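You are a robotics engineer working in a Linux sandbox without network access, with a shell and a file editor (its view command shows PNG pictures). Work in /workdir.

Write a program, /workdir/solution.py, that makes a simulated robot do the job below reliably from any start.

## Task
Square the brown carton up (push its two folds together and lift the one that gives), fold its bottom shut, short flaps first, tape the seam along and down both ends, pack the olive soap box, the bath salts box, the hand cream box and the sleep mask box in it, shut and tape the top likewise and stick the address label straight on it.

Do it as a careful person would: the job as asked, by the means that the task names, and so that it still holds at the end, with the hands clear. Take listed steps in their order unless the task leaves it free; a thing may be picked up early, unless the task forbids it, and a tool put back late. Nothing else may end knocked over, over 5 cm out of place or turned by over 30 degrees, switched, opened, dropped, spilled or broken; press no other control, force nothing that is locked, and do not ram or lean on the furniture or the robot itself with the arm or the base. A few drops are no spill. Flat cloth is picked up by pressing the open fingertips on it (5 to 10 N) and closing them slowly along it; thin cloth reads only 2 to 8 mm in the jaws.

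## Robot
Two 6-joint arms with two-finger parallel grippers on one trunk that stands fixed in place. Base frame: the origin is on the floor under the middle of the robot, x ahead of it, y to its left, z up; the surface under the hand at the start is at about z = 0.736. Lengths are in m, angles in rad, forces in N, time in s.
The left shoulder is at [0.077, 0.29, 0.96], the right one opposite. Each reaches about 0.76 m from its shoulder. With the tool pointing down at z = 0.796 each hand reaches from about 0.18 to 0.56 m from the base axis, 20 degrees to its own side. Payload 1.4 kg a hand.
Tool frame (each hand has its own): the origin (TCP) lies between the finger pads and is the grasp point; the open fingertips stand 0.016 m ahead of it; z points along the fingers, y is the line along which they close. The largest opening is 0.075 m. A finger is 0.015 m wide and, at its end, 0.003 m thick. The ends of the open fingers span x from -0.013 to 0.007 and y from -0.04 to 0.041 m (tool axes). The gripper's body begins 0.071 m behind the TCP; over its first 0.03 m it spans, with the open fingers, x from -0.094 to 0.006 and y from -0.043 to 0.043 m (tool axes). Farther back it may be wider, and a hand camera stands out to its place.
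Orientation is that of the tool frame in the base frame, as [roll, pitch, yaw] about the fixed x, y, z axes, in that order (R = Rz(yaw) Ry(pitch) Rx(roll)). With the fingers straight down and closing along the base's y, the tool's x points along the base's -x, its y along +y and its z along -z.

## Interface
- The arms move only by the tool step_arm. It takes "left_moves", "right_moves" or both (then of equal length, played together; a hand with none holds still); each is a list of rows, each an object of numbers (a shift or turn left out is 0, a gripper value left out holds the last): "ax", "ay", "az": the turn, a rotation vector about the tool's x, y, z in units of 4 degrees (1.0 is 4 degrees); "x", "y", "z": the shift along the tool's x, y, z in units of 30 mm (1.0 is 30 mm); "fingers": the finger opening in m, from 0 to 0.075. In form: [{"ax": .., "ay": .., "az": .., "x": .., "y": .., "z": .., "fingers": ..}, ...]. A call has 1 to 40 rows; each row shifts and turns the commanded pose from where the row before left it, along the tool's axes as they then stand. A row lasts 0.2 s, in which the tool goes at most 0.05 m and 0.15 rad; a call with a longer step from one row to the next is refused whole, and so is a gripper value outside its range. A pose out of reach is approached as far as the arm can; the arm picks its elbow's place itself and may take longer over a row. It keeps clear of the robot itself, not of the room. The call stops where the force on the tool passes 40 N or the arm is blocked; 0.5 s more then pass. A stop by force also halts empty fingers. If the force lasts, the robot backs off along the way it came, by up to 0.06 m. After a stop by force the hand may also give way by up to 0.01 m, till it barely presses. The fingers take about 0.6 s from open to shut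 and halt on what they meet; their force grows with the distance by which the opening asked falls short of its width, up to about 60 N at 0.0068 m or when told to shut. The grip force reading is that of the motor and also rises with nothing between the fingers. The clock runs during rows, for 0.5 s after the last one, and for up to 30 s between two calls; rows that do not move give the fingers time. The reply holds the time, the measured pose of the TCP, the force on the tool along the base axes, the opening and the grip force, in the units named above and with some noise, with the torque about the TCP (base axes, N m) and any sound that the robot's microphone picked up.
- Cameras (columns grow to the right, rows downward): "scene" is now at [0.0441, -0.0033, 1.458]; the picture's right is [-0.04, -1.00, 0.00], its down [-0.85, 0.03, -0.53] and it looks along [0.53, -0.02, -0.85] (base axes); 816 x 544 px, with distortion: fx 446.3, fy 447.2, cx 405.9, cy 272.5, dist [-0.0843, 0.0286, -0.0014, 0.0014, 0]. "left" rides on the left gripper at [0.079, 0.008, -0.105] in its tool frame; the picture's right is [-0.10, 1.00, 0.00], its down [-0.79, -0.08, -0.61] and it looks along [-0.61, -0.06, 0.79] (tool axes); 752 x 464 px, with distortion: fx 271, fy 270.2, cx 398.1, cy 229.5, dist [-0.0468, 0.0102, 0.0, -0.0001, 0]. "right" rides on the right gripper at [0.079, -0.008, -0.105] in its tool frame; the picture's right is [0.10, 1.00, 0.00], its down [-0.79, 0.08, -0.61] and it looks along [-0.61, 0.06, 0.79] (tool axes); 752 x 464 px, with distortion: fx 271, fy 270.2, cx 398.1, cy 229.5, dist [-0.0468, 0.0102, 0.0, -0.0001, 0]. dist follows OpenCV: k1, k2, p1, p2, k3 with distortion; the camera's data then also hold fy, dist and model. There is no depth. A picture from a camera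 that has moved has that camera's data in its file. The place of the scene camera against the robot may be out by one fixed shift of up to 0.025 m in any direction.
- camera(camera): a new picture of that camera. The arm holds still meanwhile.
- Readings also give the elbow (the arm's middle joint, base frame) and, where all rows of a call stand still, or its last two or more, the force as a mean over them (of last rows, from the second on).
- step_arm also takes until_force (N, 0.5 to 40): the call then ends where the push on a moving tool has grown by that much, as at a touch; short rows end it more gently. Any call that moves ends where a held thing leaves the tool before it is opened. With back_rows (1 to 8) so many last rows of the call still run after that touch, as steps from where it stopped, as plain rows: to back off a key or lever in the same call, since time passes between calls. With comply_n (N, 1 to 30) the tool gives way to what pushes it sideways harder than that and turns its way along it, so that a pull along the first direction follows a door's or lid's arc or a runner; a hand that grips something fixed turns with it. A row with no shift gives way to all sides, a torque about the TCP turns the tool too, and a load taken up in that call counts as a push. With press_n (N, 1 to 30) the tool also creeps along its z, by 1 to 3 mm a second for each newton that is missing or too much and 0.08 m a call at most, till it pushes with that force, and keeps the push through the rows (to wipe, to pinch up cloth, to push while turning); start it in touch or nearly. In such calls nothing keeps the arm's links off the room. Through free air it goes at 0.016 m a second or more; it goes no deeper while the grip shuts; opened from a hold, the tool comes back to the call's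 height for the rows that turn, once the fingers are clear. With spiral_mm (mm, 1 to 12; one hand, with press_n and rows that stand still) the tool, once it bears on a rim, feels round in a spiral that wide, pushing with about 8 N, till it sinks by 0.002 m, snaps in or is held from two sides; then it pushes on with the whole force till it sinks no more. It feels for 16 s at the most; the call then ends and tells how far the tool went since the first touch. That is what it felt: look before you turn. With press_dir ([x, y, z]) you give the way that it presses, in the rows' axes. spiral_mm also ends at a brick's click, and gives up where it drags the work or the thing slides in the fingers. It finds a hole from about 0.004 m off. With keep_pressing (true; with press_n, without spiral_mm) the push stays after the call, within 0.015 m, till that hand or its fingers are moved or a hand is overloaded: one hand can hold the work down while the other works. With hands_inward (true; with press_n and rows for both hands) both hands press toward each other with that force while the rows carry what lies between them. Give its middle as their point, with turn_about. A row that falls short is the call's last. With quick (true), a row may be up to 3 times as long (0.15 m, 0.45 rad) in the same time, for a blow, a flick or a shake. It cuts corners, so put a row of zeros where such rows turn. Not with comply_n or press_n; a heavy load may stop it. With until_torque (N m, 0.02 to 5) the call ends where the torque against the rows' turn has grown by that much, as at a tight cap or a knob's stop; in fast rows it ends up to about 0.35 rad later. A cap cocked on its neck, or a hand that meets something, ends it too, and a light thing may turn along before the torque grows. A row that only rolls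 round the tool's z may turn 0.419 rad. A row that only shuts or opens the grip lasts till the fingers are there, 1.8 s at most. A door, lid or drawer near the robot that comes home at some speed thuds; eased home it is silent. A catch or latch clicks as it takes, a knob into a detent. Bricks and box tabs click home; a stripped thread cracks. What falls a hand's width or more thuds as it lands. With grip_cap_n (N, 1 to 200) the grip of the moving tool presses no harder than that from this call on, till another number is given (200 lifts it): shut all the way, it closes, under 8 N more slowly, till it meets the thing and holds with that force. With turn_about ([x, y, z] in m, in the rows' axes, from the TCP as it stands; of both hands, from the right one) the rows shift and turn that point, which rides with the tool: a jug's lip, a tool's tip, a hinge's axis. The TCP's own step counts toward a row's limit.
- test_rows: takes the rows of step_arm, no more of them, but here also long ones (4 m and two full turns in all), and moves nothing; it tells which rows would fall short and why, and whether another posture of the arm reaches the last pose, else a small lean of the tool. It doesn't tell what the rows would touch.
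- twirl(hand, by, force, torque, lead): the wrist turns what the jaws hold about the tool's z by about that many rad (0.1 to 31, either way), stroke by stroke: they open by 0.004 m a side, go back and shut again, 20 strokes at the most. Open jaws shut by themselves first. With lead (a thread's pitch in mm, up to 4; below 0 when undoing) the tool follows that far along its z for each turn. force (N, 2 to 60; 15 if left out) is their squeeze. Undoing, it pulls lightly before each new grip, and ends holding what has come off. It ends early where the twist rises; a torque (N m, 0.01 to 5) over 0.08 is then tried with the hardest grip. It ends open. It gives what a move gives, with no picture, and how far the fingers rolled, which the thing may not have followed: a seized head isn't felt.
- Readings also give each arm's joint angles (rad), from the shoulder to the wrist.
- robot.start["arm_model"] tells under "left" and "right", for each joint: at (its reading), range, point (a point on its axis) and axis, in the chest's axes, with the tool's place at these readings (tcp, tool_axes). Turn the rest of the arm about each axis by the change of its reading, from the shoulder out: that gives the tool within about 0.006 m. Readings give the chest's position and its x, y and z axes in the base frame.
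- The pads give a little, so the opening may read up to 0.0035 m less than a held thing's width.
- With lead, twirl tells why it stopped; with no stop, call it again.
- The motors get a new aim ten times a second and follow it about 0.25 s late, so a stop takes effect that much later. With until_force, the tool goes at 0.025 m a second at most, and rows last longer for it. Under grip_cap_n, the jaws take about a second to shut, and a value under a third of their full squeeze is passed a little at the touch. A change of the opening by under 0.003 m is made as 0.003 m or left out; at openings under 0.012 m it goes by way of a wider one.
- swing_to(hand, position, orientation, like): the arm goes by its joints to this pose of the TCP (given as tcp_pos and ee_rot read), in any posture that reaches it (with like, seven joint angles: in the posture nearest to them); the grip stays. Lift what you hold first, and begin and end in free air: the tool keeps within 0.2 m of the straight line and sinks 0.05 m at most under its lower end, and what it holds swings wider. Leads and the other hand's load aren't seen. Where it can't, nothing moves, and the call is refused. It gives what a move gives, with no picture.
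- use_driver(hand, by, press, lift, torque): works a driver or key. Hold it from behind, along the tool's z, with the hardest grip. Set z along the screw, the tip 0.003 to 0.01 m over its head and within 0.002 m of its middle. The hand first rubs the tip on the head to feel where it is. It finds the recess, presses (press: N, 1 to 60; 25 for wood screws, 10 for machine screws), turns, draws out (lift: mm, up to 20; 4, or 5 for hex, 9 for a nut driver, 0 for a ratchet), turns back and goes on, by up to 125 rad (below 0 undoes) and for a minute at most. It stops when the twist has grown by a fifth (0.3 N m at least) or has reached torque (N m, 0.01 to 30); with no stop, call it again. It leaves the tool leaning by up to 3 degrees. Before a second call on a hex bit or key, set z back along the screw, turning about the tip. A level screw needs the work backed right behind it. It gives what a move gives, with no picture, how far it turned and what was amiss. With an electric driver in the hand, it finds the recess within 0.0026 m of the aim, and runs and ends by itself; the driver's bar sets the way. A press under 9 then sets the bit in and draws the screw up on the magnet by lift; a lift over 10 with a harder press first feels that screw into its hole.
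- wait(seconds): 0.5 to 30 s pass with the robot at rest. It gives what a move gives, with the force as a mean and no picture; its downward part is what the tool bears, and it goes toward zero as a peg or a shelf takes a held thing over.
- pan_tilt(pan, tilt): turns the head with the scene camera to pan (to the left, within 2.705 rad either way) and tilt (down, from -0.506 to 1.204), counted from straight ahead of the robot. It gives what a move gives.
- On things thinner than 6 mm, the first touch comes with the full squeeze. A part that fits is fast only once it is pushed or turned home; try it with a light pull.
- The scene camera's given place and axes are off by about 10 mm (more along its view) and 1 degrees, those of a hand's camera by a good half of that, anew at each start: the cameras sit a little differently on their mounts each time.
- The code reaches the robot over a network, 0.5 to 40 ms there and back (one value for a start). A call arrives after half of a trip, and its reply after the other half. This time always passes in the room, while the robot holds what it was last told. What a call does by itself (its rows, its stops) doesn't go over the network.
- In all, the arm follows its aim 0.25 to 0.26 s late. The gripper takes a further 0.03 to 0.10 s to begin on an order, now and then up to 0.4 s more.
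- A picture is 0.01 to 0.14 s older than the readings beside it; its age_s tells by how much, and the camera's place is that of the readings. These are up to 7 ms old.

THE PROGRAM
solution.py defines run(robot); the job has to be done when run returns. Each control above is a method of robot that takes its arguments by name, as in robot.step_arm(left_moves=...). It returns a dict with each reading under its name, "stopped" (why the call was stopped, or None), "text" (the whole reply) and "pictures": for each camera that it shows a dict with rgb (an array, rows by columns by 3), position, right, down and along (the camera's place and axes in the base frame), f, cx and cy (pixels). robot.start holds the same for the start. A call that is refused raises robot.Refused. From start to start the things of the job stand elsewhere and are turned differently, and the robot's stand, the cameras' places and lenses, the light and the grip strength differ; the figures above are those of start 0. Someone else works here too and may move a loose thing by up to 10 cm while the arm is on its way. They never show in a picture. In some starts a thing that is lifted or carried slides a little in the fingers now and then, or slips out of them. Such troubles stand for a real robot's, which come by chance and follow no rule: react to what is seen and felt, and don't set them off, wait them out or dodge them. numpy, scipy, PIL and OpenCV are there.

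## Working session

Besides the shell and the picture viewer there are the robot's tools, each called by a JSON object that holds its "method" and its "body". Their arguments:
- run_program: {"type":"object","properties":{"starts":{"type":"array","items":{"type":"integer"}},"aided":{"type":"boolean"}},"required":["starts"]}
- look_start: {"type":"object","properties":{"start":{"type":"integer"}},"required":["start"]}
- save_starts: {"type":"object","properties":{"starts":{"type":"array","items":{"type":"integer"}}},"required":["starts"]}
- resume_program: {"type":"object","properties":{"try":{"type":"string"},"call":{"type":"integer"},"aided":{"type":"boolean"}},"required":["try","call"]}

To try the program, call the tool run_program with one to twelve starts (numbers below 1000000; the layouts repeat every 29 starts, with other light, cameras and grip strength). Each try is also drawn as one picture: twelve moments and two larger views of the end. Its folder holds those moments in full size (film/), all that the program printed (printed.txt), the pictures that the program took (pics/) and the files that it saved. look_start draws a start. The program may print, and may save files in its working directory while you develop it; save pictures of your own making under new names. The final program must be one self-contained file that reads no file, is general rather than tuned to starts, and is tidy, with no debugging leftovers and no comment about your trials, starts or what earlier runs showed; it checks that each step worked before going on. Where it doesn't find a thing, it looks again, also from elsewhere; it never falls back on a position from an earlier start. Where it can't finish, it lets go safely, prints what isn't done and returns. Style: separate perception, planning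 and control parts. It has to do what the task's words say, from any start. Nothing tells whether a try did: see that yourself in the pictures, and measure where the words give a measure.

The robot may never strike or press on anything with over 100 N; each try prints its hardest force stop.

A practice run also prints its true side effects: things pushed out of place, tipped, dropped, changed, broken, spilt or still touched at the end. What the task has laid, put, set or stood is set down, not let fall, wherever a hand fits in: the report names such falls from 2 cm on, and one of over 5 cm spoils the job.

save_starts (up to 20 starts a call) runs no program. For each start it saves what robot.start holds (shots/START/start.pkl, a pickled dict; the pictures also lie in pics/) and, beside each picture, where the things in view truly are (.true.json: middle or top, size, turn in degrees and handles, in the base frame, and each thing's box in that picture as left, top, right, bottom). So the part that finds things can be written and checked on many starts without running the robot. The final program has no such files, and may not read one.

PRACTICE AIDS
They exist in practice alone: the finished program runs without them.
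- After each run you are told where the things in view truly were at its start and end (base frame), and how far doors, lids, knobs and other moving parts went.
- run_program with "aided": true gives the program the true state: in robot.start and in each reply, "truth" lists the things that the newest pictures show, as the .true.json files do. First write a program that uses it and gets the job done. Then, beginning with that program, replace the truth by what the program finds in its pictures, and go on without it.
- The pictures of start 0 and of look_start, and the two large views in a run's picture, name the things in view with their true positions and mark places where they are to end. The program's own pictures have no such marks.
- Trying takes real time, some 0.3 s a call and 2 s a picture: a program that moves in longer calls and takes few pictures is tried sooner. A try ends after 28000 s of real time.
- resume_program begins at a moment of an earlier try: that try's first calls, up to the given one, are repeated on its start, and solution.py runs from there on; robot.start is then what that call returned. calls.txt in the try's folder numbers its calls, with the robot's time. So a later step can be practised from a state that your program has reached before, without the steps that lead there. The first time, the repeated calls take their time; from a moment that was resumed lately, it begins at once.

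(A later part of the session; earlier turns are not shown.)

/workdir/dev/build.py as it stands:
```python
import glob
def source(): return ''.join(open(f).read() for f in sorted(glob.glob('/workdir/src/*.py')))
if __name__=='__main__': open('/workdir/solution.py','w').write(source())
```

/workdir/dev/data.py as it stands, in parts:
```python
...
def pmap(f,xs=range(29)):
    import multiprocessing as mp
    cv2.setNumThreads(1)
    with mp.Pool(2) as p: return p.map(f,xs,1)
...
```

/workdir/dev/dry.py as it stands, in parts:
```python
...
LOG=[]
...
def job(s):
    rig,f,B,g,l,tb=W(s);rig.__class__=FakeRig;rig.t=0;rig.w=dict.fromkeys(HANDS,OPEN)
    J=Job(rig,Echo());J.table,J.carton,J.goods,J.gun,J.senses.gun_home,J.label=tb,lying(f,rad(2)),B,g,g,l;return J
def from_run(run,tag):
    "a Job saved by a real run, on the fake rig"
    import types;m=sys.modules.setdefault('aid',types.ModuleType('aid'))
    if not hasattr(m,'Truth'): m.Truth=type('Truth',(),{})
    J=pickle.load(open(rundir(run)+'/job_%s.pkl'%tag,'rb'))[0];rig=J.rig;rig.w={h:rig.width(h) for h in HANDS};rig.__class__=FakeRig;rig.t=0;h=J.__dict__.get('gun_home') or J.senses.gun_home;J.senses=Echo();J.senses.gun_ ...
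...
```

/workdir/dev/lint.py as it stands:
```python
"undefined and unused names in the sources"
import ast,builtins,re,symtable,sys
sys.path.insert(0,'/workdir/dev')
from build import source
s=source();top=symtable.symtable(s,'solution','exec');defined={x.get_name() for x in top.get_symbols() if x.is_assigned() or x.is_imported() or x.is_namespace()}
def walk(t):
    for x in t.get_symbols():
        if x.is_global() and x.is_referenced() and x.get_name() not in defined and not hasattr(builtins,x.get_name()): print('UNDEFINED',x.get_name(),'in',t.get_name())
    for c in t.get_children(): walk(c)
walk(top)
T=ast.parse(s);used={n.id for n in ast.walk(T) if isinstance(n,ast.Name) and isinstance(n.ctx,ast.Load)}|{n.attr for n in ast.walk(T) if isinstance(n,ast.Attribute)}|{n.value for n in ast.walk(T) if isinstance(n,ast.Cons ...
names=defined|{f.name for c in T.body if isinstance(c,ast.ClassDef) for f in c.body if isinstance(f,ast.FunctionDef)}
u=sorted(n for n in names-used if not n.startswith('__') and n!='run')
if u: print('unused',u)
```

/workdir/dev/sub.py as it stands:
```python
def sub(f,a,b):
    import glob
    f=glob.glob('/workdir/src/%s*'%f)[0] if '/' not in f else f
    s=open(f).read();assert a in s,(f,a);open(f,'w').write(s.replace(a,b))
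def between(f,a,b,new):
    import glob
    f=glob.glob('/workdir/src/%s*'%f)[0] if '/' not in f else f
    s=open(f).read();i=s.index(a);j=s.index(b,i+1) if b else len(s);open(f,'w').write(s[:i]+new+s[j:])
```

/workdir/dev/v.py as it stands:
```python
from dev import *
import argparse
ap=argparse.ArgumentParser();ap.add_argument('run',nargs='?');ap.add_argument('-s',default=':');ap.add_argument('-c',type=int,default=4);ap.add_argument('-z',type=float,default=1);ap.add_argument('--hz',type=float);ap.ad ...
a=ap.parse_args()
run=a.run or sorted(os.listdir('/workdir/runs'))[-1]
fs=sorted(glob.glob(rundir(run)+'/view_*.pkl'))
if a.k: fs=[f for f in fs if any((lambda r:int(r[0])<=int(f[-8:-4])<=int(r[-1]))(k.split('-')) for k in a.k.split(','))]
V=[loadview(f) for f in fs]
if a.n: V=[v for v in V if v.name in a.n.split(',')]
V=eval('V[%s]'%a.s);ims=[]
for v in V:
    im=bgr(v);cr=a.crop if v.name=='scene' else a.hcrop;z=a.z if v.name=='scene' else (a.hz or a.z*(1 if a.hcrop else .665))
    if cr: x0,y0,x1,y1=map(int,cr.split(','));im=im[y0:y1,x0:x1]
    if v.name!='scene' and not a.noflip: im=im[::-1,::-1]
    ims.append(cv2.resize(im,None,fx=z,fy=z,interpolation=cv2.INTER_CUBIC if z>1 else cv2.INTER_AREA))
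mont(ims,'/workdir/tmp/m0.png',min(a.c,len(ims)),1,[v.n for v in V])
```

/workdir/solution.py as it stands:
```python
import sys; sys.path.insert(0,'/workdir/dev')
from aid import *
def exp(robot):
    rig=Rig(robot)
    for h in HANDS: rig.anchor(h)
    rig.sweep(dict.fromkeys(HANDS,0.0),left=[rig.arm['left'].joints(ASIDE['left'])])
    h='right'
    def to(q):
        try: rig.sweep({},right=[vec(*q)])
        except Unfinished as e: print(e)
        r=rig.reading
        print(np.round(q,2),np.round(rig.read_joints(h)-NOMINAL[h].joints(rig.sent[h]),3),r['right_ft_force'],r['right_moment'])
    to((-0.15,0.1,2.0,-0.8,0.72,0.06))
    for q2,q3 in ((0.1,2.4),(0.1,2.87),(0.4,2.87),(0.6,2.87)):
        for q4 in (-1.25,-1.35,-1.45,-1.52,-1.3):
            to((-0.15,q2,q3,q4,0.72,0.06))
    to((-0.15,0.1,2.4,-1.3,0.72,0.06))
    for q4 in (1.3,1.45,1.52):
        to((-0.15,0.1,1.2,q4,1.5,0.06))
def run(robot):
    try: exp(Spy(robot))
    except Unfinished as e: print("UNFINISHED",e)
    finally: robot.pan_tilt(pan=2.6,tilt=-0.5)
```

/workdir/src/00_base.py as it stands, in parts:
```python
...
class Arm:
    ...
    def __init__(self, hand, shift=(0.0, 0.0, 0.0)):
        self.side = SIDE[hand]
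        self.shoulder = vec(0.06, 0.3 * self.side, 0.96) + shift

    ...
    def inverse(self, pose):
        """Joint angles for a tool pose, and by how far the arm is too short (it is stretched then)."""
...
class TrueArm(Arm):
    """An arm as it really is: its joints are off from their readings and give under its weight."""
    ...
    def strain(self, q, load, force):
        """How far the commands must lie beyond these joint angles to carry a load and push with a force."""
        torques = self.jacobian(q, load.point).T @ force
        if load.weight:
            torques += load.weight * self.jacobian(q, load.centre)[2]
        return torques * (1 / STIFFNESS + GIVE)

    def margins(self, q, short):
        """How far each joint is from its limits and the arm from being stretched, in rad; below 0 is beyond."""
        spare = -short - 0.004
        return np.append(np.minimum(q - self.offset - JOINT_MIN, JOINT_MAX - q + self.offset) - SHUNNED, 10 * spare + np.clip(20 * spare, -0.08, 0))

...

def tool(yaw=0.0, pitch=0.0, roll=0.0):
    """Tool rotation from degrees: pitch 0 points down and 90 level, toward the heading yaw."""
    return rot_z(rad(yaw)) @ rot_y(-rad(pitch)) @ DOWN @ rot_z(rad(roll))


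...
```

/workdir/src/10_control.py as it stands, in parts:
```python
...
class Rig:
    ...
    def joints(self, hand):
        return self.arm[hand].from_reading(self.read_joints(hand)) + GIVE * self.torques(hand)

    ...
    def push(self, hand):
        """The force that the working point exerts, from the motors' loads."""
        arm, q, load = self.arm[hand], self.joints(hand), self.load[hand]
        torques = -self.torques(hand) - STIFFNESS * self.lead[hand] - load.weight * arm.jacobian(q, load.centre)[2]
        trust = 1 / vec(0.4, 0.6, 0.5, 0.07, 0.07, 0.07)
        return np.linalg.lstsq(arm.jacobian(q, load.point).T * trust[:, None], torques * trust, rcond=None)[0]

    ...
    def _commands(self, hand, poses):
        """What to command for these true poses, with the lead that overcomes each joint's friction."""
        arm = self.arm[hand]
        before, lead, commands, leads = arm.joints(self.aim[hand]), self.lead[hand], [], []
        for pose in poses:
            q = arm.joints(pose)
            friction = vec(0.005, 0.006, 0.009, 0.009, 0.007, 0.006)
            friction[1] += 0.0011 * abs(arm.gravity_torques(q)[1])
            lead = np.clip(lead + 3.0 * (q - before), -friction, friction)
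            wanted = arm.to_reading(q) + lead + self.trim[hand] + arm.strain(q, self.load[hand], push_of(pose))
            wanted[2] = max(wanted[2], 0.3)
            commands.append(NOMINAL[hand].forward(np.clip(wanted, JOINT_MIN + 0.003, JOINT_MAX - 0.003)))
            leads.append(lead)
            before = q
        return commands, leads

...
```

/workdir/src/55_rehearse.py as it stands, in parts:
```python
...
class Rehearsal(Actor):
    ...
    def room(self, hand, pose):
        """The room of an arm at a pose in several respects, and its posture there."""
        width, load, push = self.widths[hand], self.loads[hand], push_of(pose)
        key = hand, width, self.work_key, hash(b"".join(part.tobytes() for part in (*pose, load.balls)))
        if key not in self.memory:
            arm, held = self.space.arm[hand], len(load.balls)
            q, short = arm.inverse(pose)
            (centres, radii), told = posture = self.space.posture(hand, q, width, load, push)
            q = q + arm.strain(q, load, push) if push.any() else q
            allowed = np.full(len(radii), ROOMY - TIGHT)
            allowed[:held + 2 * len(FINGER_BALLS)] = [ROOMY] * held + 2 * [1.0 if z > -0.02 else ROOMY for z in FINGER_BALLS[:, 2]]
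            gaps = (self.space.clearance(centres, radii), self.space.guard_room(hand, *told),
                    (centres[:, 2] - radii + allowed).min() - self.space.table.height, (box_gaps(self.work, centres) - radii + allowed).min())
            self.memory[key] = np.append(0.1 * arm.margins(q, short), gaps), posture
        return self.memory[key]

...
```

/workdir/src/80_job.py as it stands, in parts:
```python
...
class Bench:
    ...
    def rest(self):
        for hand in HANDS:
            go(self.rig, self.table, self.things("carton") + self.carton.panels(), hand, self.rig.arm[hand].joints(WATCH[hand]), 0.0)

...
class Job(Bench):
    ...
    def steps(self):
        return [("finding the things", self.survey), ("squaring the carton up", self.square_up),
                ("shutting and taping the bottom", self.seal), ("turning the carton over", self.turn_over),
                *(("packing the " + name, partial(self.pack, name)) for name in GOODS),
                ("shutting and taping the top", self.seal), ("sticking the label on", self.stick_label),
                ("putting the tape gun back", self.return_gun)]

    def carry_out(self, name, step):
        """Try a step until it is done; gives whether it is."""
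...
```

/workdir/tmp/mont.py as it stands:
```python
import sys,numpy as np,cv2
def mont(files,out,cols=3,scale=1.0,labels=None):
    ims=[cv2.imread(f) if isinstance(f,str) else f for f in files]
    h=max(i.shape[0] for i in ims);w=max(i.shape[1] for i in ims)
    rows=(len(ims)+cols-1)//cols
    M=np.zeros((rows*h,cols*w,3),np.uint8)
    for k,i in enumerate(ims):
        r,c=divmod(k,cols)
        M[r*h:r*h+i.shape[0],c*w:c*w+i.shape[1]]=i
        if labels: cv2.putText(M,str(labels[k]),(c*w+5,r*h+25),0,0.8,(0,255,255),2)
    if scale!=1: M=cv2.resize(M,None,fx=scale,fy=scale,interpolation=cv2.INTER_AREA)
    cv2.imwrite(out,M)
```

```bash
cd /workdir && cat dev/dry.py dev/sub.py; (time python3 dev/dry.py "range(29)") > tmp/dry_base.txt 2>&1; cat tmp/dry_base.txt | cut -c1-260
```

```text
"kinematic dry run of the whole job: dry.py starts [first last]"
from feas import *
class FakeRig(Rig):
    def joints(s,h): return s.arm[h].joints(s.aim[h])
    def width(s,h): return s.w[h]
    def settle(s,*a,**k): s.t+=.7*bool(a)
    def steer(s,h): pass
    def follow(s,paths,fingers=None,hold=0,**k):
        s.t+=.5+.2*(hold+max(map(len,paths.values())))
        for h,p in paths.items(): s.aim[h]=p[-1]
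        s.w.update(fingers or {})
class Echo:
    gun_home=None
    def gun(s,e): s.gun_home=s.gun_home or e;return e
    def __getattr__(s,n): return lambda e=None,*a:e
def take(s,hand,thickness,load=Load(),most=200): s.rig.w[hand]=max(thickness,.0004);s.rig.load[hand]=load._replace(source=s.rig.load[hand].source or s.rig.aim[hand][:2])
Performance.take=take
def find(J,name,finder,*places):
    J.rest();return {'carton':J.carton,'tape gun':J.gun,'label':J.label}.get(name) or J.goods.get(name) or finder.keywords['guess']
Bench.find=find;sol.tape_shares=lambda *a:[1]
LOG=[]
_perf=Job.perform;DONE=[];T0=[0]
def perform(s,p):
    if p.ease()<.001 or VERB: LOG.append('%s%s %s [%.0fs]'%(p.manoeuvre.func.__name__,brief(result(p)),worst(p),time.process_time()-T0[0]))
    DONE.append(p.manoeuvre.func.__name__)
    try: return _perf(s,p)
    finally: T0[0]=time.process_time()
Job.perform=perform;Performance.let_go=lambda s:0
VERB='-v' in sys.argv
def job(s):
    rig,f,B,g,l,tb=W(s);rig.__class__=FakeRig;rig.t=0;rig.w=dict.fromkeys(HANDS,OPEN)
    J=Job(rig,Echo());J.table,J.carton,J.goods,J.gun,J.senses.gun_home,J.label=tb,lying(f,rad(2)),B,g,g,l;return J
def from_run(run,tag):
    "a Job saved by a real run, on the fake rig"
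    import types;m=sys.modules.setdefault('aid',types.ModuleType('aid'))
    if not hasattr(m,'Truth'): m.Truth=type('Truth',(),{})
    J=pickle.load(open(rundir(run)+'/job_%s.pkl'%tag,'rb'))[0];rig=J.rig;rig.w={h:rig.width(h) for h in HANDS};rig.__class__=FakeRig;rig.t=0;h=J.__dict__.get('gun_home') or J.senses.gun_home;J.senses=Echo();J.senses.gun_home=h;return J
def at(s,a): J=job(s);J.__dict__.update(pickle.load(open('/workdir/tmp/dry%d_%d.pkl'%(s,a),'rb')));return J
def one(s):
    LOG.clear();DONE.clear();t=time.process_time();J=job(s);J.rest();end='ok'
    a,b=[int(x) for x in sys.argv[2:4]] if len(sys.argv)>3 else (1,99)
    if a>1: J.__dict__.update(pickle.load(open('/workdir/tmp/dry%d_%d.pkl'%(s,a),'rb')))
    try:
        for i,(n,f) in list(enumerate(J.steps()))[a:b+1]:
            f();pickle.dump({k:v for k,v in J.__dict__.items() if k!='senses'},open('/workdir/tmp/dry%d_%d.pkl'%(s,i+1),'wb'))
    except Unfinished as e: end='FAIL %d %s: %s'%(i,n,e)
    print('%d %s sim %.0f cpu %.0f %s'%(s,end,J.rig.t,time.process_time()-t,' '.join('%s*%d'%(k,DONE.count(k)) for k in('move_gun','shift_flat','shift_open','shift_shut','move_box') if k in DONE))+''.join('\n    '+l for l in LOG),flush=True)
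if __name__=='__main__': pmap(one,eval(sys.argv[1]))
def sub(f,a,b):
    import glob
    f=glob.glob('/workdir/src/%s*'%f)[0] if '/' not in f else f
    s=open(f).read();assert a in s,(f,a);open(f,'w').write(s.replace(a,b))
def between(f,a,b,new):
    import glob
    f=glob.glob('/workdir/src/%s*'%f)[0] if '/' not in f else f
    s=open(f).read();i=s.index(a);j=s.index(b,i+1) if b else len(s);open(f,'w').write(s[:i]+new+s[j:])
Still running in the background as job /tmp/bash_jobs.1000/0210316330e5 (pid 8759).
```

```bash
cd /workdir && cat > tmp/e.py <<'E'
import sys;sys.path.insert(0,'dev')
from sub import *
between('00','    def margins(self, q, short):','def tool(','''    def margins(self, pose, strain=0.0):
        """How far each joint is from its limits and the arm from being stretched, in rad; below 0 is beyond.

        The limits hold for the commands, and also for the links themselves, which start at the nominal shoulder."""
        (q, short), (links, links_short) = self.inverse(pose), NOMINAL[self.hand].inverse(pose)
        angles, spare = np.array([q + strain - self.offset, links]), -max(short, links_short) - 0.004
        return np.append(np.minimum(angles - JOINT_MIN, JOINT_MAX - angles).min(0) - SHUNNED, 10 * spare + np.clip(20 * spare, -0.08, 0))

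    def slack(self, pose):
        return self.margins(pose).min()


''')
sub('00','        self.side = SIDE[hand]\n','        self.hand, self.side = hand, SIDE[hand]\n')
sub('55','''            q, short = arm.inverse(pose)
''','''            q = arm.joints(pose)
''')
sub('55','''            q = q + arm.strain(q, load, push) if push.any() else q
''','''            margins = arm.margins(pose, arm.strain(q, load, push) if push.any() else 0.0)
''')
sub('55','0.1 * arm.margins(q, short)','0.1 * margins')
E
python3 tmp/e.py; grep -n "margins(" dev/*.py; sed -n 1,30p dev/dev.py
```

```text
import os;os.environ['OPENBLAS_NUM_THREADS']='1'
"dev helpers: all of src plus logging, truth, snapshots"
import sys,pickle,os,glob,types
sys.path.insert(0,'/workdir/dev');sys.path.insert(0,'/workdir/tmp')
_m=types.ModuleType('sol');sys.modules['sol']=_m
for _f in sorted(glob.glob('/workdir/src/*.py')): exec(compile(open(_f).read(),_f,'exec'),_m.__dict__)
from sol import *
import sol
from mont import mont
np.set_printoptions(precision=4,suppress=True,linewidth=190)
class Spy:
    def __init__(s,robot): s.robot=robot;s.start=robot.start;s.Refused=robot.Refused;s.n=0;s.T={};s.now={};s.note(robot.start)
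    def note(s,r):
        s.now={t['name']:t for t in r.get('truth') or []};s.T.update(s.now)
    def __getattr__(s,name):
        def f(**kw):
            s.n+=1;r=getattr(s.robot,name)(**kw);s.note(r)
            ex=[l for l in r['text'].split('\n') if not l.startswith(('t:','left_','right_','chest','head','taken','stops so far')) and 'joints allow' not in l]
            if ex: print('  #%d'%s.n,' | '.join(ex)[:300])
            return r
        return f
_look=Rig.look
def look(s,name='scene'):
    v=_look(s,name);v.truth=dict(s.robot.now);v.n=s.robot.n;v.aim=dict(s.aim)
    d=dict(v.__dict__);pickle.dump(d,open('view_%04d.pkl'%s.robot.n,'wb'));return v
Rig.look=look
def show(rig,*hands,tag=''):
    print('#%d %s'%(rig.robot.n,tag),' | '.join('%s %s lag%s a%s P%s w%.1f'%(h[0],np.round(rig.where(h),3),np.round(rig.lag(h)*1000).astype(int),np.round(deg(turn_of(rig.pose(h)[1]@rig.aim[h][1].T))).astype(int),np.round(rig.push(h)).astype(int),rig.width(h)*1000) for h in hands or HANDS))
def state(rig,cam='scene',extra=()):
    T=rig.look(cam).truth if cam else rig.robot.now
```

```bash
cd /workdir && cat tmp/dry_base.txt | cut -c1-200
```

```text
0 ok sim 882 cpu 78 move_gun*2 move_box*3
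1 ok sim 880 cpu 78 move_gun*2 move_box*4
2 ok sim 990 cpu 126 move_gun*2 shift_open*2 shift_shut*1 move_box*4
    set_upright(0.46 -0.12 -91) -4 try_packing:696 fit, 2 put_box:665 r.work [14s]
3 ok sim 982 cpu 137 move_gun*2 shift_shut*1 move_box*6
    open_up(0.40 -0.34 -98) -2 lift_and_shear:151 l.self [5s]
    stand_up(0.35 -0.14 -93) -2 lift_and_shear:151 l.self [0s]
5 ok sim 917 cpu 76 move_gun*2 move_box*4
    stand_up(0.43 -0.14 -85) -38 tuck:257 l.reach, -33 tuck:258 l.reach [13s]
4 ok sim 958 cpu 127 move_gun*2 shift_shut*1 move_box*5
    set_upright(0.38 -0.18 -96) 1 put_box:665 r.work, 1 put_box:666 r.work [14s]
    pack(0.05 -0.01 180) 1 put_box:665 r.work, 1 put_box:666 r.work [4s]
6 ok sim 959 cpu 84 move_gun*2 shift_flat*1 shift_shut*1 move_box*4
7 ok sim 924 cpu 117 move_gun*2 shift_flat*1 move_box*3
8 ok sim 871 cpu 81 move_gun*2 move_box*3
9 ok sim 1050 cpu 109 move_gun*2 shift_flat*1 shift_shut*1 move_box*6
10 ok sim 958 cpu 122 move_gun*2 shift_flat*1 shift_shut*1 move_box*4
    stand_up(0.44 -0.13 -92) -0 fold_flaps:328 l.J5 [0s]
11 ok sim 920 cpu 83 move_gun*2 move_box*4
    move_box(0.41 -0.03 -26) 0 pick_box:640 r.work, 0 pick_box:644 r.work [10s]
13 ok sim 931 cpu 83 move_gun*2 shift_flat*1 move_box*4
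    pack(0.05 -0.02 180) 1 put_box:665 r.work, 1 put_box:666 r.work [6s]
12 ok sim 960 cpu 158 move_gun*2 shift_flat*1 shift_open*1 move_box*4
    take_label 0 lay_label:790 r.J4, 3 lay_label:791 arms [2s]
    lay_label 1 lay_label:790 r.J4, 3 lay_label:791 arms [1s]
14 ok sim 906 cpu 88 move_gun*2 move_box*5
15 ok sim 902 cpu 128 move_gun*2 shift_open*1 shift_shut*1 move_box*2
    stand_up(0.44 -0.16 -91) -0 tuck:258 l.reach, -0 tuck:252 foot [19s]
    tuck(0.44 -0.16 -99) 0 fold_flaps:328 l.J5, 0 tuck:258 l.reach [19s]
    fold(0.50 -0.18 -53) 0 fold_flaps:328 l.J5 [18s]
16 ok sim 935 cpu 81 move_gun*2 shift_shut*1 move_box*4
17 ok sim 947 cpu 109 move_gun*2 shift_flat*1 shift_shut*1 move_box*3
    lay_down(0.38 -0.16 -96) -0 roll_over:554 l.self, 2 roll_over:556 l.self [13s]
    pack(0.04 -0.01 180) 0 pick_box:640 r.work, 0 pick_box:644 r.work [4s]
18 ok sim 905 cpu 93 move_gun*2 move_box*4
19 ok sim 860 cpu 68 move_gun*2 move_box*3
    open_up(0.50 -0.21 -82) 1 open_up:109 r.things [7s]
    stand_up(0.38 -0.19 -99) -2 fold_flaps:328 l.J5, 4 fold_flaps:329 l.J5 [20s]
20 ok sim 934 cpu 77 move_gun*2 shift_open*1 move_box*5
21 ok sim 891 cpu 71 move_gun*2 move_box*4
    open_up(0.51 -0.10 -110) 0 open_up:134 l.reach [6s]
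22 ok sim 899 cpu 67 move_gun*2 move_box*4
23 ok sim 903 cpu 77 move_gun*2 move_box*4
```

```bash
cd /workdir && echo "Arm.__setstate__=lambda s,d:s.__dict__.update(d,hand='left' if d['side']>0 else 'right')" >> dev/dev.py; sleep 270; tail -n +37 tmp/dry_base.txt | cut -c1-200; (time python3 dev/dry.py "range(29)") > tmp/dry_new.txt 2>&1 &
sleep 1; cd /workdir; sed -n 280,502p src/60_moves.py
```

```text
    open_up(0.50 -0.21 -82) 1 open_up:109 r.things [7s]
    stand_up(0.38 -0.19 -99) -2 fold_flaps:328 l.J5, 4 fold_flaps:329 l.J5 [20s]
20 ok sim 934 cpu 77 move_gun*2 shift_open*1 move_box*5
21 ok sim 891 cpu 71 move_gun*2 move_box*4
    open_up(0.51 -0.10 -110) 0 open_up:134 l.reach [6s]
22 ok sim 899 cpu 67 move_gun*2 move_box*4
23 ok sim 903 cpu 77 move_gun*2 move_box*4
24 ok sim 904 cpu 87 move_gun*2 move_box*4
    pack(0.04 -0.02 180) 0 put_box:665 r.work, 0 put_box:666 r.work [4s]
26 ok sim 866 cpu 56 move_gun*2 move_box*3
25 ok sim 945 cpu 100 move_gun*2 shift_shut*1 move_box*5
27 ok sim 903 cpu 83 move_gun*2 shift_flat*1 move_box*2
28 ok sim 980 cpu 103 move_gun*2 shift_shut*1 move_box*6
    tuck(0.41 -0.21 -93) -0 tuck:258 l.reach, 2 tuck:257 l.reach [14s]

real	23m38.496s
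user	45m43.631s
sys	0m2.718s

    def approach(hand, twist):
        R = grip(hand, deg(carton.flaps[UPPER, SIDE_WALL[hand]]) + twist)[1]
        do.among(carton.panels())
        do.travel(0.04, **{hand: (backed(grip(hand), 0.05)[0], R)})
        return R

    def seize(hand, R):
        do.among(carton.panels(but=ENDS + (SIDE_WALL[hand],)))
        do.move(0.015, **{hand: (grip(hand)[0], R)})
        do.take(hand, BOARD)

    def bend(hand):
        do.move(0.02, **{hand: [grip(hand, angle, 2) for angle in np.linspace(first[SIDE_WALL[hand]] + 10, 45, 3)]})

    R = approach("left", do.choose(-5, 0, 5))
    carton = do.see("carton", carton)
    seize("left", R)
    if first[RIGHT] < 60:
        leans, across, along = (do.choose(43, 50, 60), do.choose(28, 35, 55)), do.choose(-15, 0, 30), do.choose(-0.03, -0.02, 0.02)

        def tip(angle, force):
            """The tips aim farther out where they would slide toward the hinge."""
            R = slanting(carton.pose, -np.interp(angle, (30, 80), leans), across, 180)
            return on_flap(carton, "right", angle, along, R, force, radius=np.interp(angle, (0, 45, 100), (0.058, 0.069, 0.056)))

        do.among(carton.panels(but=[NEAR]))
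        do.travel(0.0, right=tip(first[RIGHT] - 22, 0))
        do.among(carton.panels(but=ENDS + (NEAR,)))
        for tips in ([tip(first[RIGHT], 0), tip(first[RIGHT] + 20, 4.8), tip(first[RIGHT] + 42, 4.8)],
                     [tip(angle, 4.8) for angle in np.linspace(first[RIGHT] + 55, deepest, 4)]):
            do.move(0.01, hold=len(tips), right=tips, left=[bearing(grip("left", -3), pose) for pose in tips])
        do.move(0.02, right=[tip(angle, 0) for angle in np.linspace(deepest - 15, 40, 4)], left=grip("left"))
        carton = carton.folded([RIGHT], 78)
    if first[NEAR] < 25:
        press = partial(touching, R=slanting(carton.pose, -do.choose(22, 30, 38), do.choose(-10, 0, 25)))
        do.among(carton.panels())
        do.travel(0.0, right=press(carton.pose, (-0.05, 0.03, SHORT_HINGE + 0.05)))
        do.among(carton.panels(but=ENDS + (NEAR,)))
        do.move(0.012, right=press(carton.pose, (-0.05, 0.03, SHORT_HINGE - 0.02), force=-3 * UP))
        bend("left")
        do.move(0.02, right=press(carton.pose, (-0.02, 0.035, SHORT_HINGE + 0.1)))
    carton = carton.folded([NEAR], 45)
    R = approach("right", do.choose(0, 15, 25))
    held["left"], carton = carton, do.see("carton", carton)
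    seize("right", R)
    bend("right")
    do.among([])
    do.move(0.02, hold=8, **{hand: [grip(hand, angle, 3) for angle in (62, 80)] for hand in HANDS})
    do.move(0.02, **{hand: [grip(hand, angle) for angle in (62, 42)] for hand in HANDS})
    do.release("right", 0.03)
    do.move(0.02, right=backed(grip("right", 42), 0.06))
    return held["left"].folded(SIDES, 42), tilt["left"]


def draw(do, carton, hand, grip, following, *yaws):
    """Draw the carton by a flap, which a hand holds in the pose grip(carton), to where a manoeuvre can follow."""
    do.among([])
    goal = spot(do, carton.pose[0][2], *yaws)
    way = [carton.at(blend(carton.pose, goal, t)[:2]) for t in np.linspace(0, 1, 4)]
    for carton in way[1:]:
        do.fit_in(carton.pose, CARTON_BALLS if carton.angle > rad(84) else SKEWED_BALLS, FEET)
    do.move(0.015, **{hand: [above(grip(one), 0.004) for one in way] + [grip(carton)]})
    do.release(hand, 0.03)
    do.move(0.02, **{hand: backed(grip(carton), 0.05)})
    do.ahead(following, carton)
    return carton


def fold(do, carton, deepest):
    carton, tilt = fold_flaps(do, carton, deepest)
    do.among(carton.panels())
    do.rest("right")
    return draw(do, carton, "left", lambda carton: long_flap_grip(carton, "left", tilt, 42),
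                lambda do, carton: run_tape(do, carton, taping_grip(do)), -80, -55, -30)


def crease(do, carton):
    """Press both long flaps right down with the fingertips, so that they spring back less."""
    R = {hand: slanting(carton.pose, SIDE[hand] * do.choose(5, 30, 60), do.choose(-15, 5, 30), 90 - 90 * SIDE[hand] + do.choose(-60, 0, 60)) for hand in HANDS}

    def tips(angle, force):
        do.among(carton.folded(SIDES, max(angle, 30)).panels())
        return {hand: touching(carton.flap(SIDE_WALL[hand], UPPER, rad(angle)), (-0.045, -BOARD / 2, 0.06), R[hand], force * Y) for hand in HANDS}

    do.travel(0.0, **tips(8, 0))
    carton = do.see("carton", carton)
    for angle, force in ((30, 0), (50, 3), (70, 4), (90, 6), (90, 6), (65, 0), (40, 0), (15, 0)):
        do.move(0.01, **tips(angle, force))
    return carton.folded(SIDES, 43)


# ---- Taping

def gun_load(grip, point=None):
    return load_of(grip, GUN_BALLS, GUN_WEIGHT, GUN_CENTRE, point)


def take_gun(do, gun, grip, around=(), most=200):
    do.among(within_frame(gun, GUN_BOXES) + list(around))
    do.travel(0.06, right=above(compose(gun, grip), 0.07))
    gun = do.see("gun", gun)
    do.among(within_frame(gun, GUN_BOXES) + list(around))
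    do.move(0.015, settle=["right"], right=[above(compose(gun, grip), height) for height in (0.06, 0.0)])
    do.take("right", 2 * HANDLE[1][1], gun_load(grip), most)
    do.among(around)
    return gun


def lay_gun(do, gun, grip, around=()):
    do.move(0.012, right=[compose(gun, grip), pushing(compose(gun, grip), -2 * UP)])
    do.release("right", 0.035)
    do.among(within_frame(gun, GUN_BOXES) + list(around))
    do.move(0.025, right=above(compose(gun, grip), 0.07))


def carrying_grip(do, gun, yaw):
    """The right hand's pose on the gun as it lies. At a yaw of 0 its camera is over the handle, at 180 over the roll."""
    grip = vec(do.choose(-0.09, -0.07, -0.06), HANDLE[0][0][1], -0.003), tool(yaw, do.choose(-30, 0, 30) if yaw else do.choose(-5, 5, 45))
    return grip if gun[1][2, 2] > 0 else compose(ABOUT_HANDLE, grip)


def gun_spot(do, gun, side):
    """A free place for the gun to lie on one of its sides."""
    pose = vec(do.choose(0.3, 0.46, 0.62), do.choose(-0.68, -0.52, -0.25), gun[0][2]), rot_z(rad(do.choose(-140, 45, 110))) @ side
    do.fit_in(pose, GUN_BALLS, GUN_FEET)
    return pose


def move_gun(do, gun, yaw, goal):
    """Lay the gun in another pose near by."""
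    grip = carrying_grip(do, gun, yaw)
    gun, lift = take_gun(do, gun, grip), do.choose(0.01, 0.015, 0.1)
    do.move(0.012, right=[above(compose(blend(gun, goal, t), grip), lift) for t in (0.0, 0.5, 1.0)])
    lay_gun(do, goal, grip)
    return goal


def shift_gun(do, gun, yaw, following):
    """Lay the gun where a manoeuvre can follow."""
    goal = move_gun(do, gun, yaw, gun_spot(do, gun, rot_z(-heading(gun[1][:, 0])) @ gun[1]))
    do.ahead(following, goal)
    return goal


def draw_gun(do, gun, yaw):
    """Slide the gun by its roll to where it can be taken."""
    shift = vec(do.choose(-0.2, -0.08, 0.1), do.choose(-0.12, 0.08, 0.2), 0.0)
    way = [shifted(gun, t * shift) for t in (0.0, 0.3, 0.65, 1.0)]
    rolls = [(place(pose, ROLL), rot_z(heading(gun[1][:, 0]))) for pose in way]
    do.fit_in(way[-1], GUN_BALLS, GUN_FEET)
    slide(do, (rolls[0], GUN_BOXES[1][1]), rolls[1:], {"right": (-0.25, 0.0)}, partial(do.see, "gun", gun), 9)
    do.ahead(take_gun, way[-1], carrying_grip(do, gun, yaw))
    return way[-1]


def right_gun(do, gun, yaw):
    """Turn the gun over from its hub onto its plate.

    Its nose stays on the table while it swivels in a light grip into line with the fingers, and again after the wrist has rolled it."""
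    pitch, point, nose = do.choose(25, 40, 55), HANDLE[0][0] - 0.015 * X, vec(0.15, 0.0, -0.025)
    first, last = ((point, tool(0, do.choose(0, 25, 45), roll)) for roll in (yaw, yaw + 180))
    in_line, goal = (point, tool(0, 90, yaw + 180)), gun_spot(do, gun, np.eye(3))

    def swivelling(gun, lying, raised):
        return [compose(gun, swung(blend(lying, raised, t), nose, t * rad(pitch) * Y)) for t in np.linspace(0.2, 1, 5)]

    gun = take_gun(do, gun, compose(ABOUT_HANDLE, first), most=10)
    rising, sinking = swivelling(compose(gun, ABOUT_HANDLE), first, compose(ABOUT_HANDLE, in_line)), swivelling(goal, last, in_line)[::-1]
    do.bear("right", Load(weight=GUN_WEIGHT / 2))
    do.move(0.012, right=rising)
    do.take("right", 2 * HANDLE[1][1], gun_load(in_line))
    do.move(0.012, right=above(rising[-1], 0.06))
    do.travel(right=above(sinking[0], 0.06))
    do.move(0.012, right=sinking[0])
    do.take("right", 2 * HANDLE[1][1], Load(weight=GUN_WEIGHT / 2), 10)
    do.move(0.012, right=sinking[1:])
    lay_gun(do, goal, last)
    return goal


def taping_grip(do):
    """The right hand's pose on the gun for taping; the wrist reaches it only if the gun lies well turned to the left."""
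    return vec(-0.06, HANDLE[0][0][1], -0.003), tool(180, do.choose(-15, 0, 8))


def tape(do, carton, gun):
    grip = taping_grip(do)
    gun = take_gun(do, gun, grip, carton.panels())
    do.move(0.025, right=above(compose(gun, grip), 0.08))
    carton, grip = run_tape(do, carton, grip)
    do.bear("right", gun_load(grip))
    do.travel(right=above(compose(gun, grip), 0.05))
    lay_gun(do, gun, grip, carton.panels())
    return carton


def run_tape(do, carton, grip):
    """Press the long flaps shut and tape up the right end, along the seam and down the left end, where the blade cuts."""
    wall, top, felt = END + 0.0125, TOP + 0.0125, 0.0

    def roller(x, z, elevation, force=(0.0, 0.0, 0.0)):
        pose = holding((x + felt, 0.0, z), rot_y(rad(elevation)) @ rot_x(SQUARE), ROLLER)
        return pushing(compose(compose(carton.pose, pose), grip), carton.pose[1] @ force)

    def roll(*where, **left):
        do.move(0.008, steer=["right"], right=roller(*where), **left)

    rising, falling = do.choose(100, 108, 114), do.choose(34, 40, 43)
    do.among(carton.panels())
    do.bear("right", gun_load(grip, ROLLER))
    do.travel(right=roller(wall + 0.035, 0.01, rising))
    grip = do.see("gun_grip", grip)
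    do.bear("right", gun_load(grip, ROLLER))

    press = partial(touching, carton.pose, R=slanting(carton.pose, do.choose(35, 45, 60)))
    do.travel(OPEN, left=press((-0.075, 0.0, TOP + 0.08)))
    do.see("carton", carton)
    do.among(carton.panels(but=ENDS + SIDES))
    shut = carton.shut(UPPER)
    do.move(0.012, left=press((-0.075, 0.0, TOP + (0.0 if shut else 0.04)), force=(0, 0, 0 if shut else -5)))
    do.move(0.012, {"left": 0.035}, within=0.02, left=press((-0.075, 0.0, TOP), force=(0, 0, -12)))
    carton = do.see("carton", carton.folded(ENDS + SIDES, 90))
```

```bash
cd /workdir && sleep 575; wc -l tmp/dry_new.txt
```

```text
18 tmp/dry_new.txt
```

```bash
cd /workdir && sleep 575; wc -l tmp/dry_new.txt
```

```text
37 tmp/dry_new.txt
```

```bash
cd /workdir && while pgrep -f dry.py >/dev/null && [ $((i+=1)) -lt 56 ]; do sleep 10; done; cat tmp/dry_new.txt | cut -c1-160
```

```text
0 ok sim 861 cpu 77 move_gun*2 move_box*3
1 ok sim 904 cpu 92 move_gun*2 move_box*5
    set_upright(0.38 -0.19 -99) 1 put_box:665 r.work, 1 put_box:666 r.work [15s]
    pack(0.04 -0.02 180) 0 put_box:665 r.work, 0 put_box:666 r.work [6s]
2 ok sim 990 cpu 107 move_gun*2 shift_open*2 shift_shut*1 move_box*4
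    set_upright(0.47 -0.14 -95) -2 try_packing:696 fit, 2 roll_over:562 r.J4 [15s]
3 ok sim 997 cpu 123 move_gun*2 shift_shut*1 move_box*6
    open_up(0.40 -0.34 -98) -2 lift_and_shear:151 l.self [8s]
    stand_up(0.38 -0.13 -82) -2 lift_and_shear:151 l.self, 4 lift_and_shear:169 l.reach [0s]
5 ok sim 915 cpu 77 move_gun*2 move_box*4
4 ok sim 946 cpu 141 move_gun*2 shift_shut*1 move_box*5
    stand_up(0.36 -0.11 -90) -4 fold_flaps:328 l.J5, 4 fold_flaps:329 l.J5 [0s]
    set_upright(0.38 -0.20 -98) 1 put_box:665 r.work, 1 put_box:666 r.work [16s]
    pack(0.05 -0.01 180) 1 put_box:665 r.work, 1 put_box:666 r.work [5s]
6 ok sim 973 cpu 125 move_gun*2 shift_flat*1 shift_shut*1 move_box*4
7 ok sim 917 cpu 108 move_gun*2 shift_flat*1 move_box*3
9 ok sim 1050 cpu 110 move_gun*2 shift_flat*1 shift_shut*1 move_box*6
8 ok sim 899 cpu 127 move_gun*2 shift_shut*1 move_box*3
11 ok sim 951 cpu 106 move_gun*2 shift_shut*1 move_box*4
    move_box(0.43 -0.01 -19) 1 pick_box:644 r.work, 1 pick_box:645 r.work [15s]
10 ok sim 960 cpu 167 move_gun*2 shift_flat*1 shift_shut*1 move_box*4
    tuck(0.45 -0.12 -88) -5 fold_flaps:328 l.J5 [22s]
13 ok sim 916 cpu 77 move_gun*2 shift_flat*1 move_box*4
12 ok sim 1015 cpu 149 move_gun*2 shift_flat*1 shift_open*2 shift_shut*1 move_box*4
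    set_upright(0.44 -0.15 -94) -1 try_packing:696 fit, -1 put_box:669 r.work [15s]
14 ok sim 908 cpu 81 move_gun*2 move_box*4
15 ok sim 1021 cpu 125 move_gun*2 shift_shut*1 move_box*7
17 FAIL 1 squaring the carton up: the arms have no room for it sim 10 cpu 34 shift_flat*1
    shift_flat(0.40 -0.32 -107) -7 shift_flat:70 fit, -1 lift:96 l.things [34s]
16 ok sim 912 cpu 114 move_gun*2 move_box*4
    stand_up(0.45 -0.12 -81) -4 fold_flaps:328 l.J5 [41s]
    take_label -3 lay_label:790 r.J4, 2 lay_label:791 arms [3s]
    lay_label -1 lay_label:790 r.J4, 0 lay_label:791 arms [1s]
19 ok sim 862 cpu 61 move_gun*2 move_box*3
    open_up(0.50 -0.21 -82) 1 open_up:109 r.things [9s]
18 ok sim 966 cpu 115 move_gun*2 move_box*6
20 ok sim 919 cpu 78 move_gun*2 move_box*5
21 ok sim 916 cpu 98 move_gun*2 move_box*4
    open_up(0.51 -0.10 -110) 0 open_up:134 l.reach [7s]
22 ok sim 908 cpu 69 move_gun*2 move_box*4
23 ok sim 912 cpu 102 move_gun*2 move_box*4
    set_upright(0.42 -0.17 -96) 1 try_packing:696 fit, 1 put_box:669 r.work [16s]
    pack(0.05 -0.01 180) 1 put_box:665 r.work, 1 put_box:666 r.work [4s]
24 ok sim 906 cpu 97 move_gun*2 move_box*4
    pack(0.04 -0.02 180) 0 put_box:665 r.work, 0 put_box:666 r.work [5s]
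26 ok sim 874 cpu 71 move_gun*2 move_box*3
25 ok sim 1009 cpu 124 move_gun*2 shift_open*2 shift_shut*1 move_box*6
    set_upright(0.42 -0.15 -94) -1 try_packing:696 fit, 1 put_box:665 r.work [13s]
27 ok sim 897 cpu 103 move_gun*2 shift_flat*1 move_box*2
28 ok sim 984 cpu 120 move_gun*2 shift_shut*1 move_box*6
    pack(0.04 -0.01 180) 1 put_box:665 r.work, 1 put_box:666 r.work [5s]

real	25m31.446s
user	49m38.046s
sys	0m1.610s
```

```bash
cd /workdir && cat > tmp/d17.py <<'E'
import sys;sys.path.insert(0,'dev');sys.argv.append('-v')
from dry import *
def one(k):
    LOG.clear()
    J=job(17) if k==0 else from_run('101_start104','1')
    J.rest();n,f=J.steps()[1];print(k,J.carry_out(n,f),*LOG,sep='\n  ')
pmap(one,[0,1])
E
time python3 tmp/d17.py; rm -f tmp/m0.png; python3 dev/v.py 101_start104 -k 50-54,122-124,137-139 -n scene -c 2 --crop 100,40,816,440 -z 0.9
```

```text
1
  True
  move_box(0.33 0.24 -138) 12 pick_box:640 l.reach [43s]
  shift_flat(0.39 -0.29 -95) 4 lift_and_shear:151 l.self [0s]
  open_up(0.40 -0.28 -95) 4 lift_and_shear:151 l.self [2s]
  stand_up(0.34 -0.19 -95) 4 lift_and_shear:151 l.self [11s]
Trouble with squaring the carton up: the arms have no room for it.
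0
  True
  shift_flat(0.40 -0.32 -107) -7 shift_flat:70 fit, -1 lift:96 l.things [35s]
  move_box(0.33 0.24 -138) 11 pick_box:640 l.reach [50s]
  shift_flat(0.40 -0.29 -97) 7 lift:96 l.things [0s]
  open_up(0.40 -0.27 -97) 7 lift_and_shear:151 l.self [3s]
  stand_up(0.35 -0.19 -92) 7 lift_and_shear:151 l.self [13s]
real	1m44.005s
user	2m42.717s
sys	0m0.243s
```

View /workdir/tmp/m0.png

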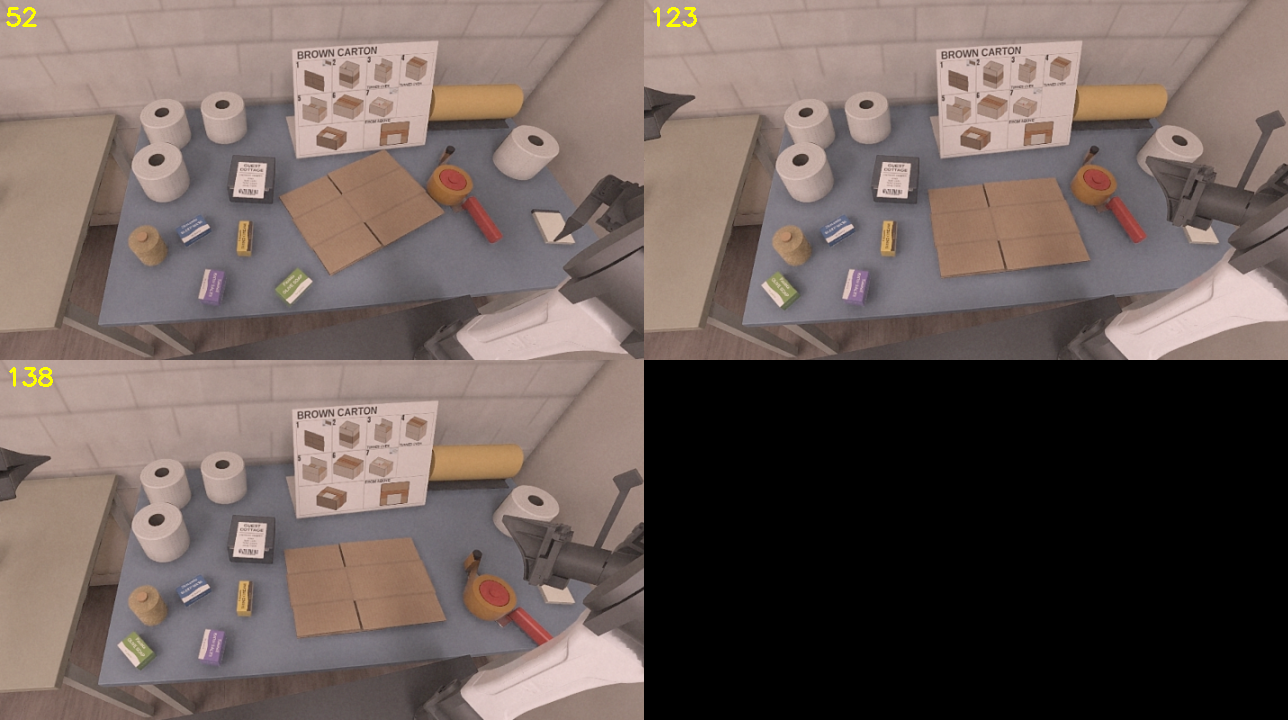

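```bash
cd /workdir
python3 dev/lint.py; python3 dev/build.py; wc solution.py; cp solution.py keep/solution_103.py; cp -r src keep/src_103
```

```text
  3115  19136 159938 solution.py
```

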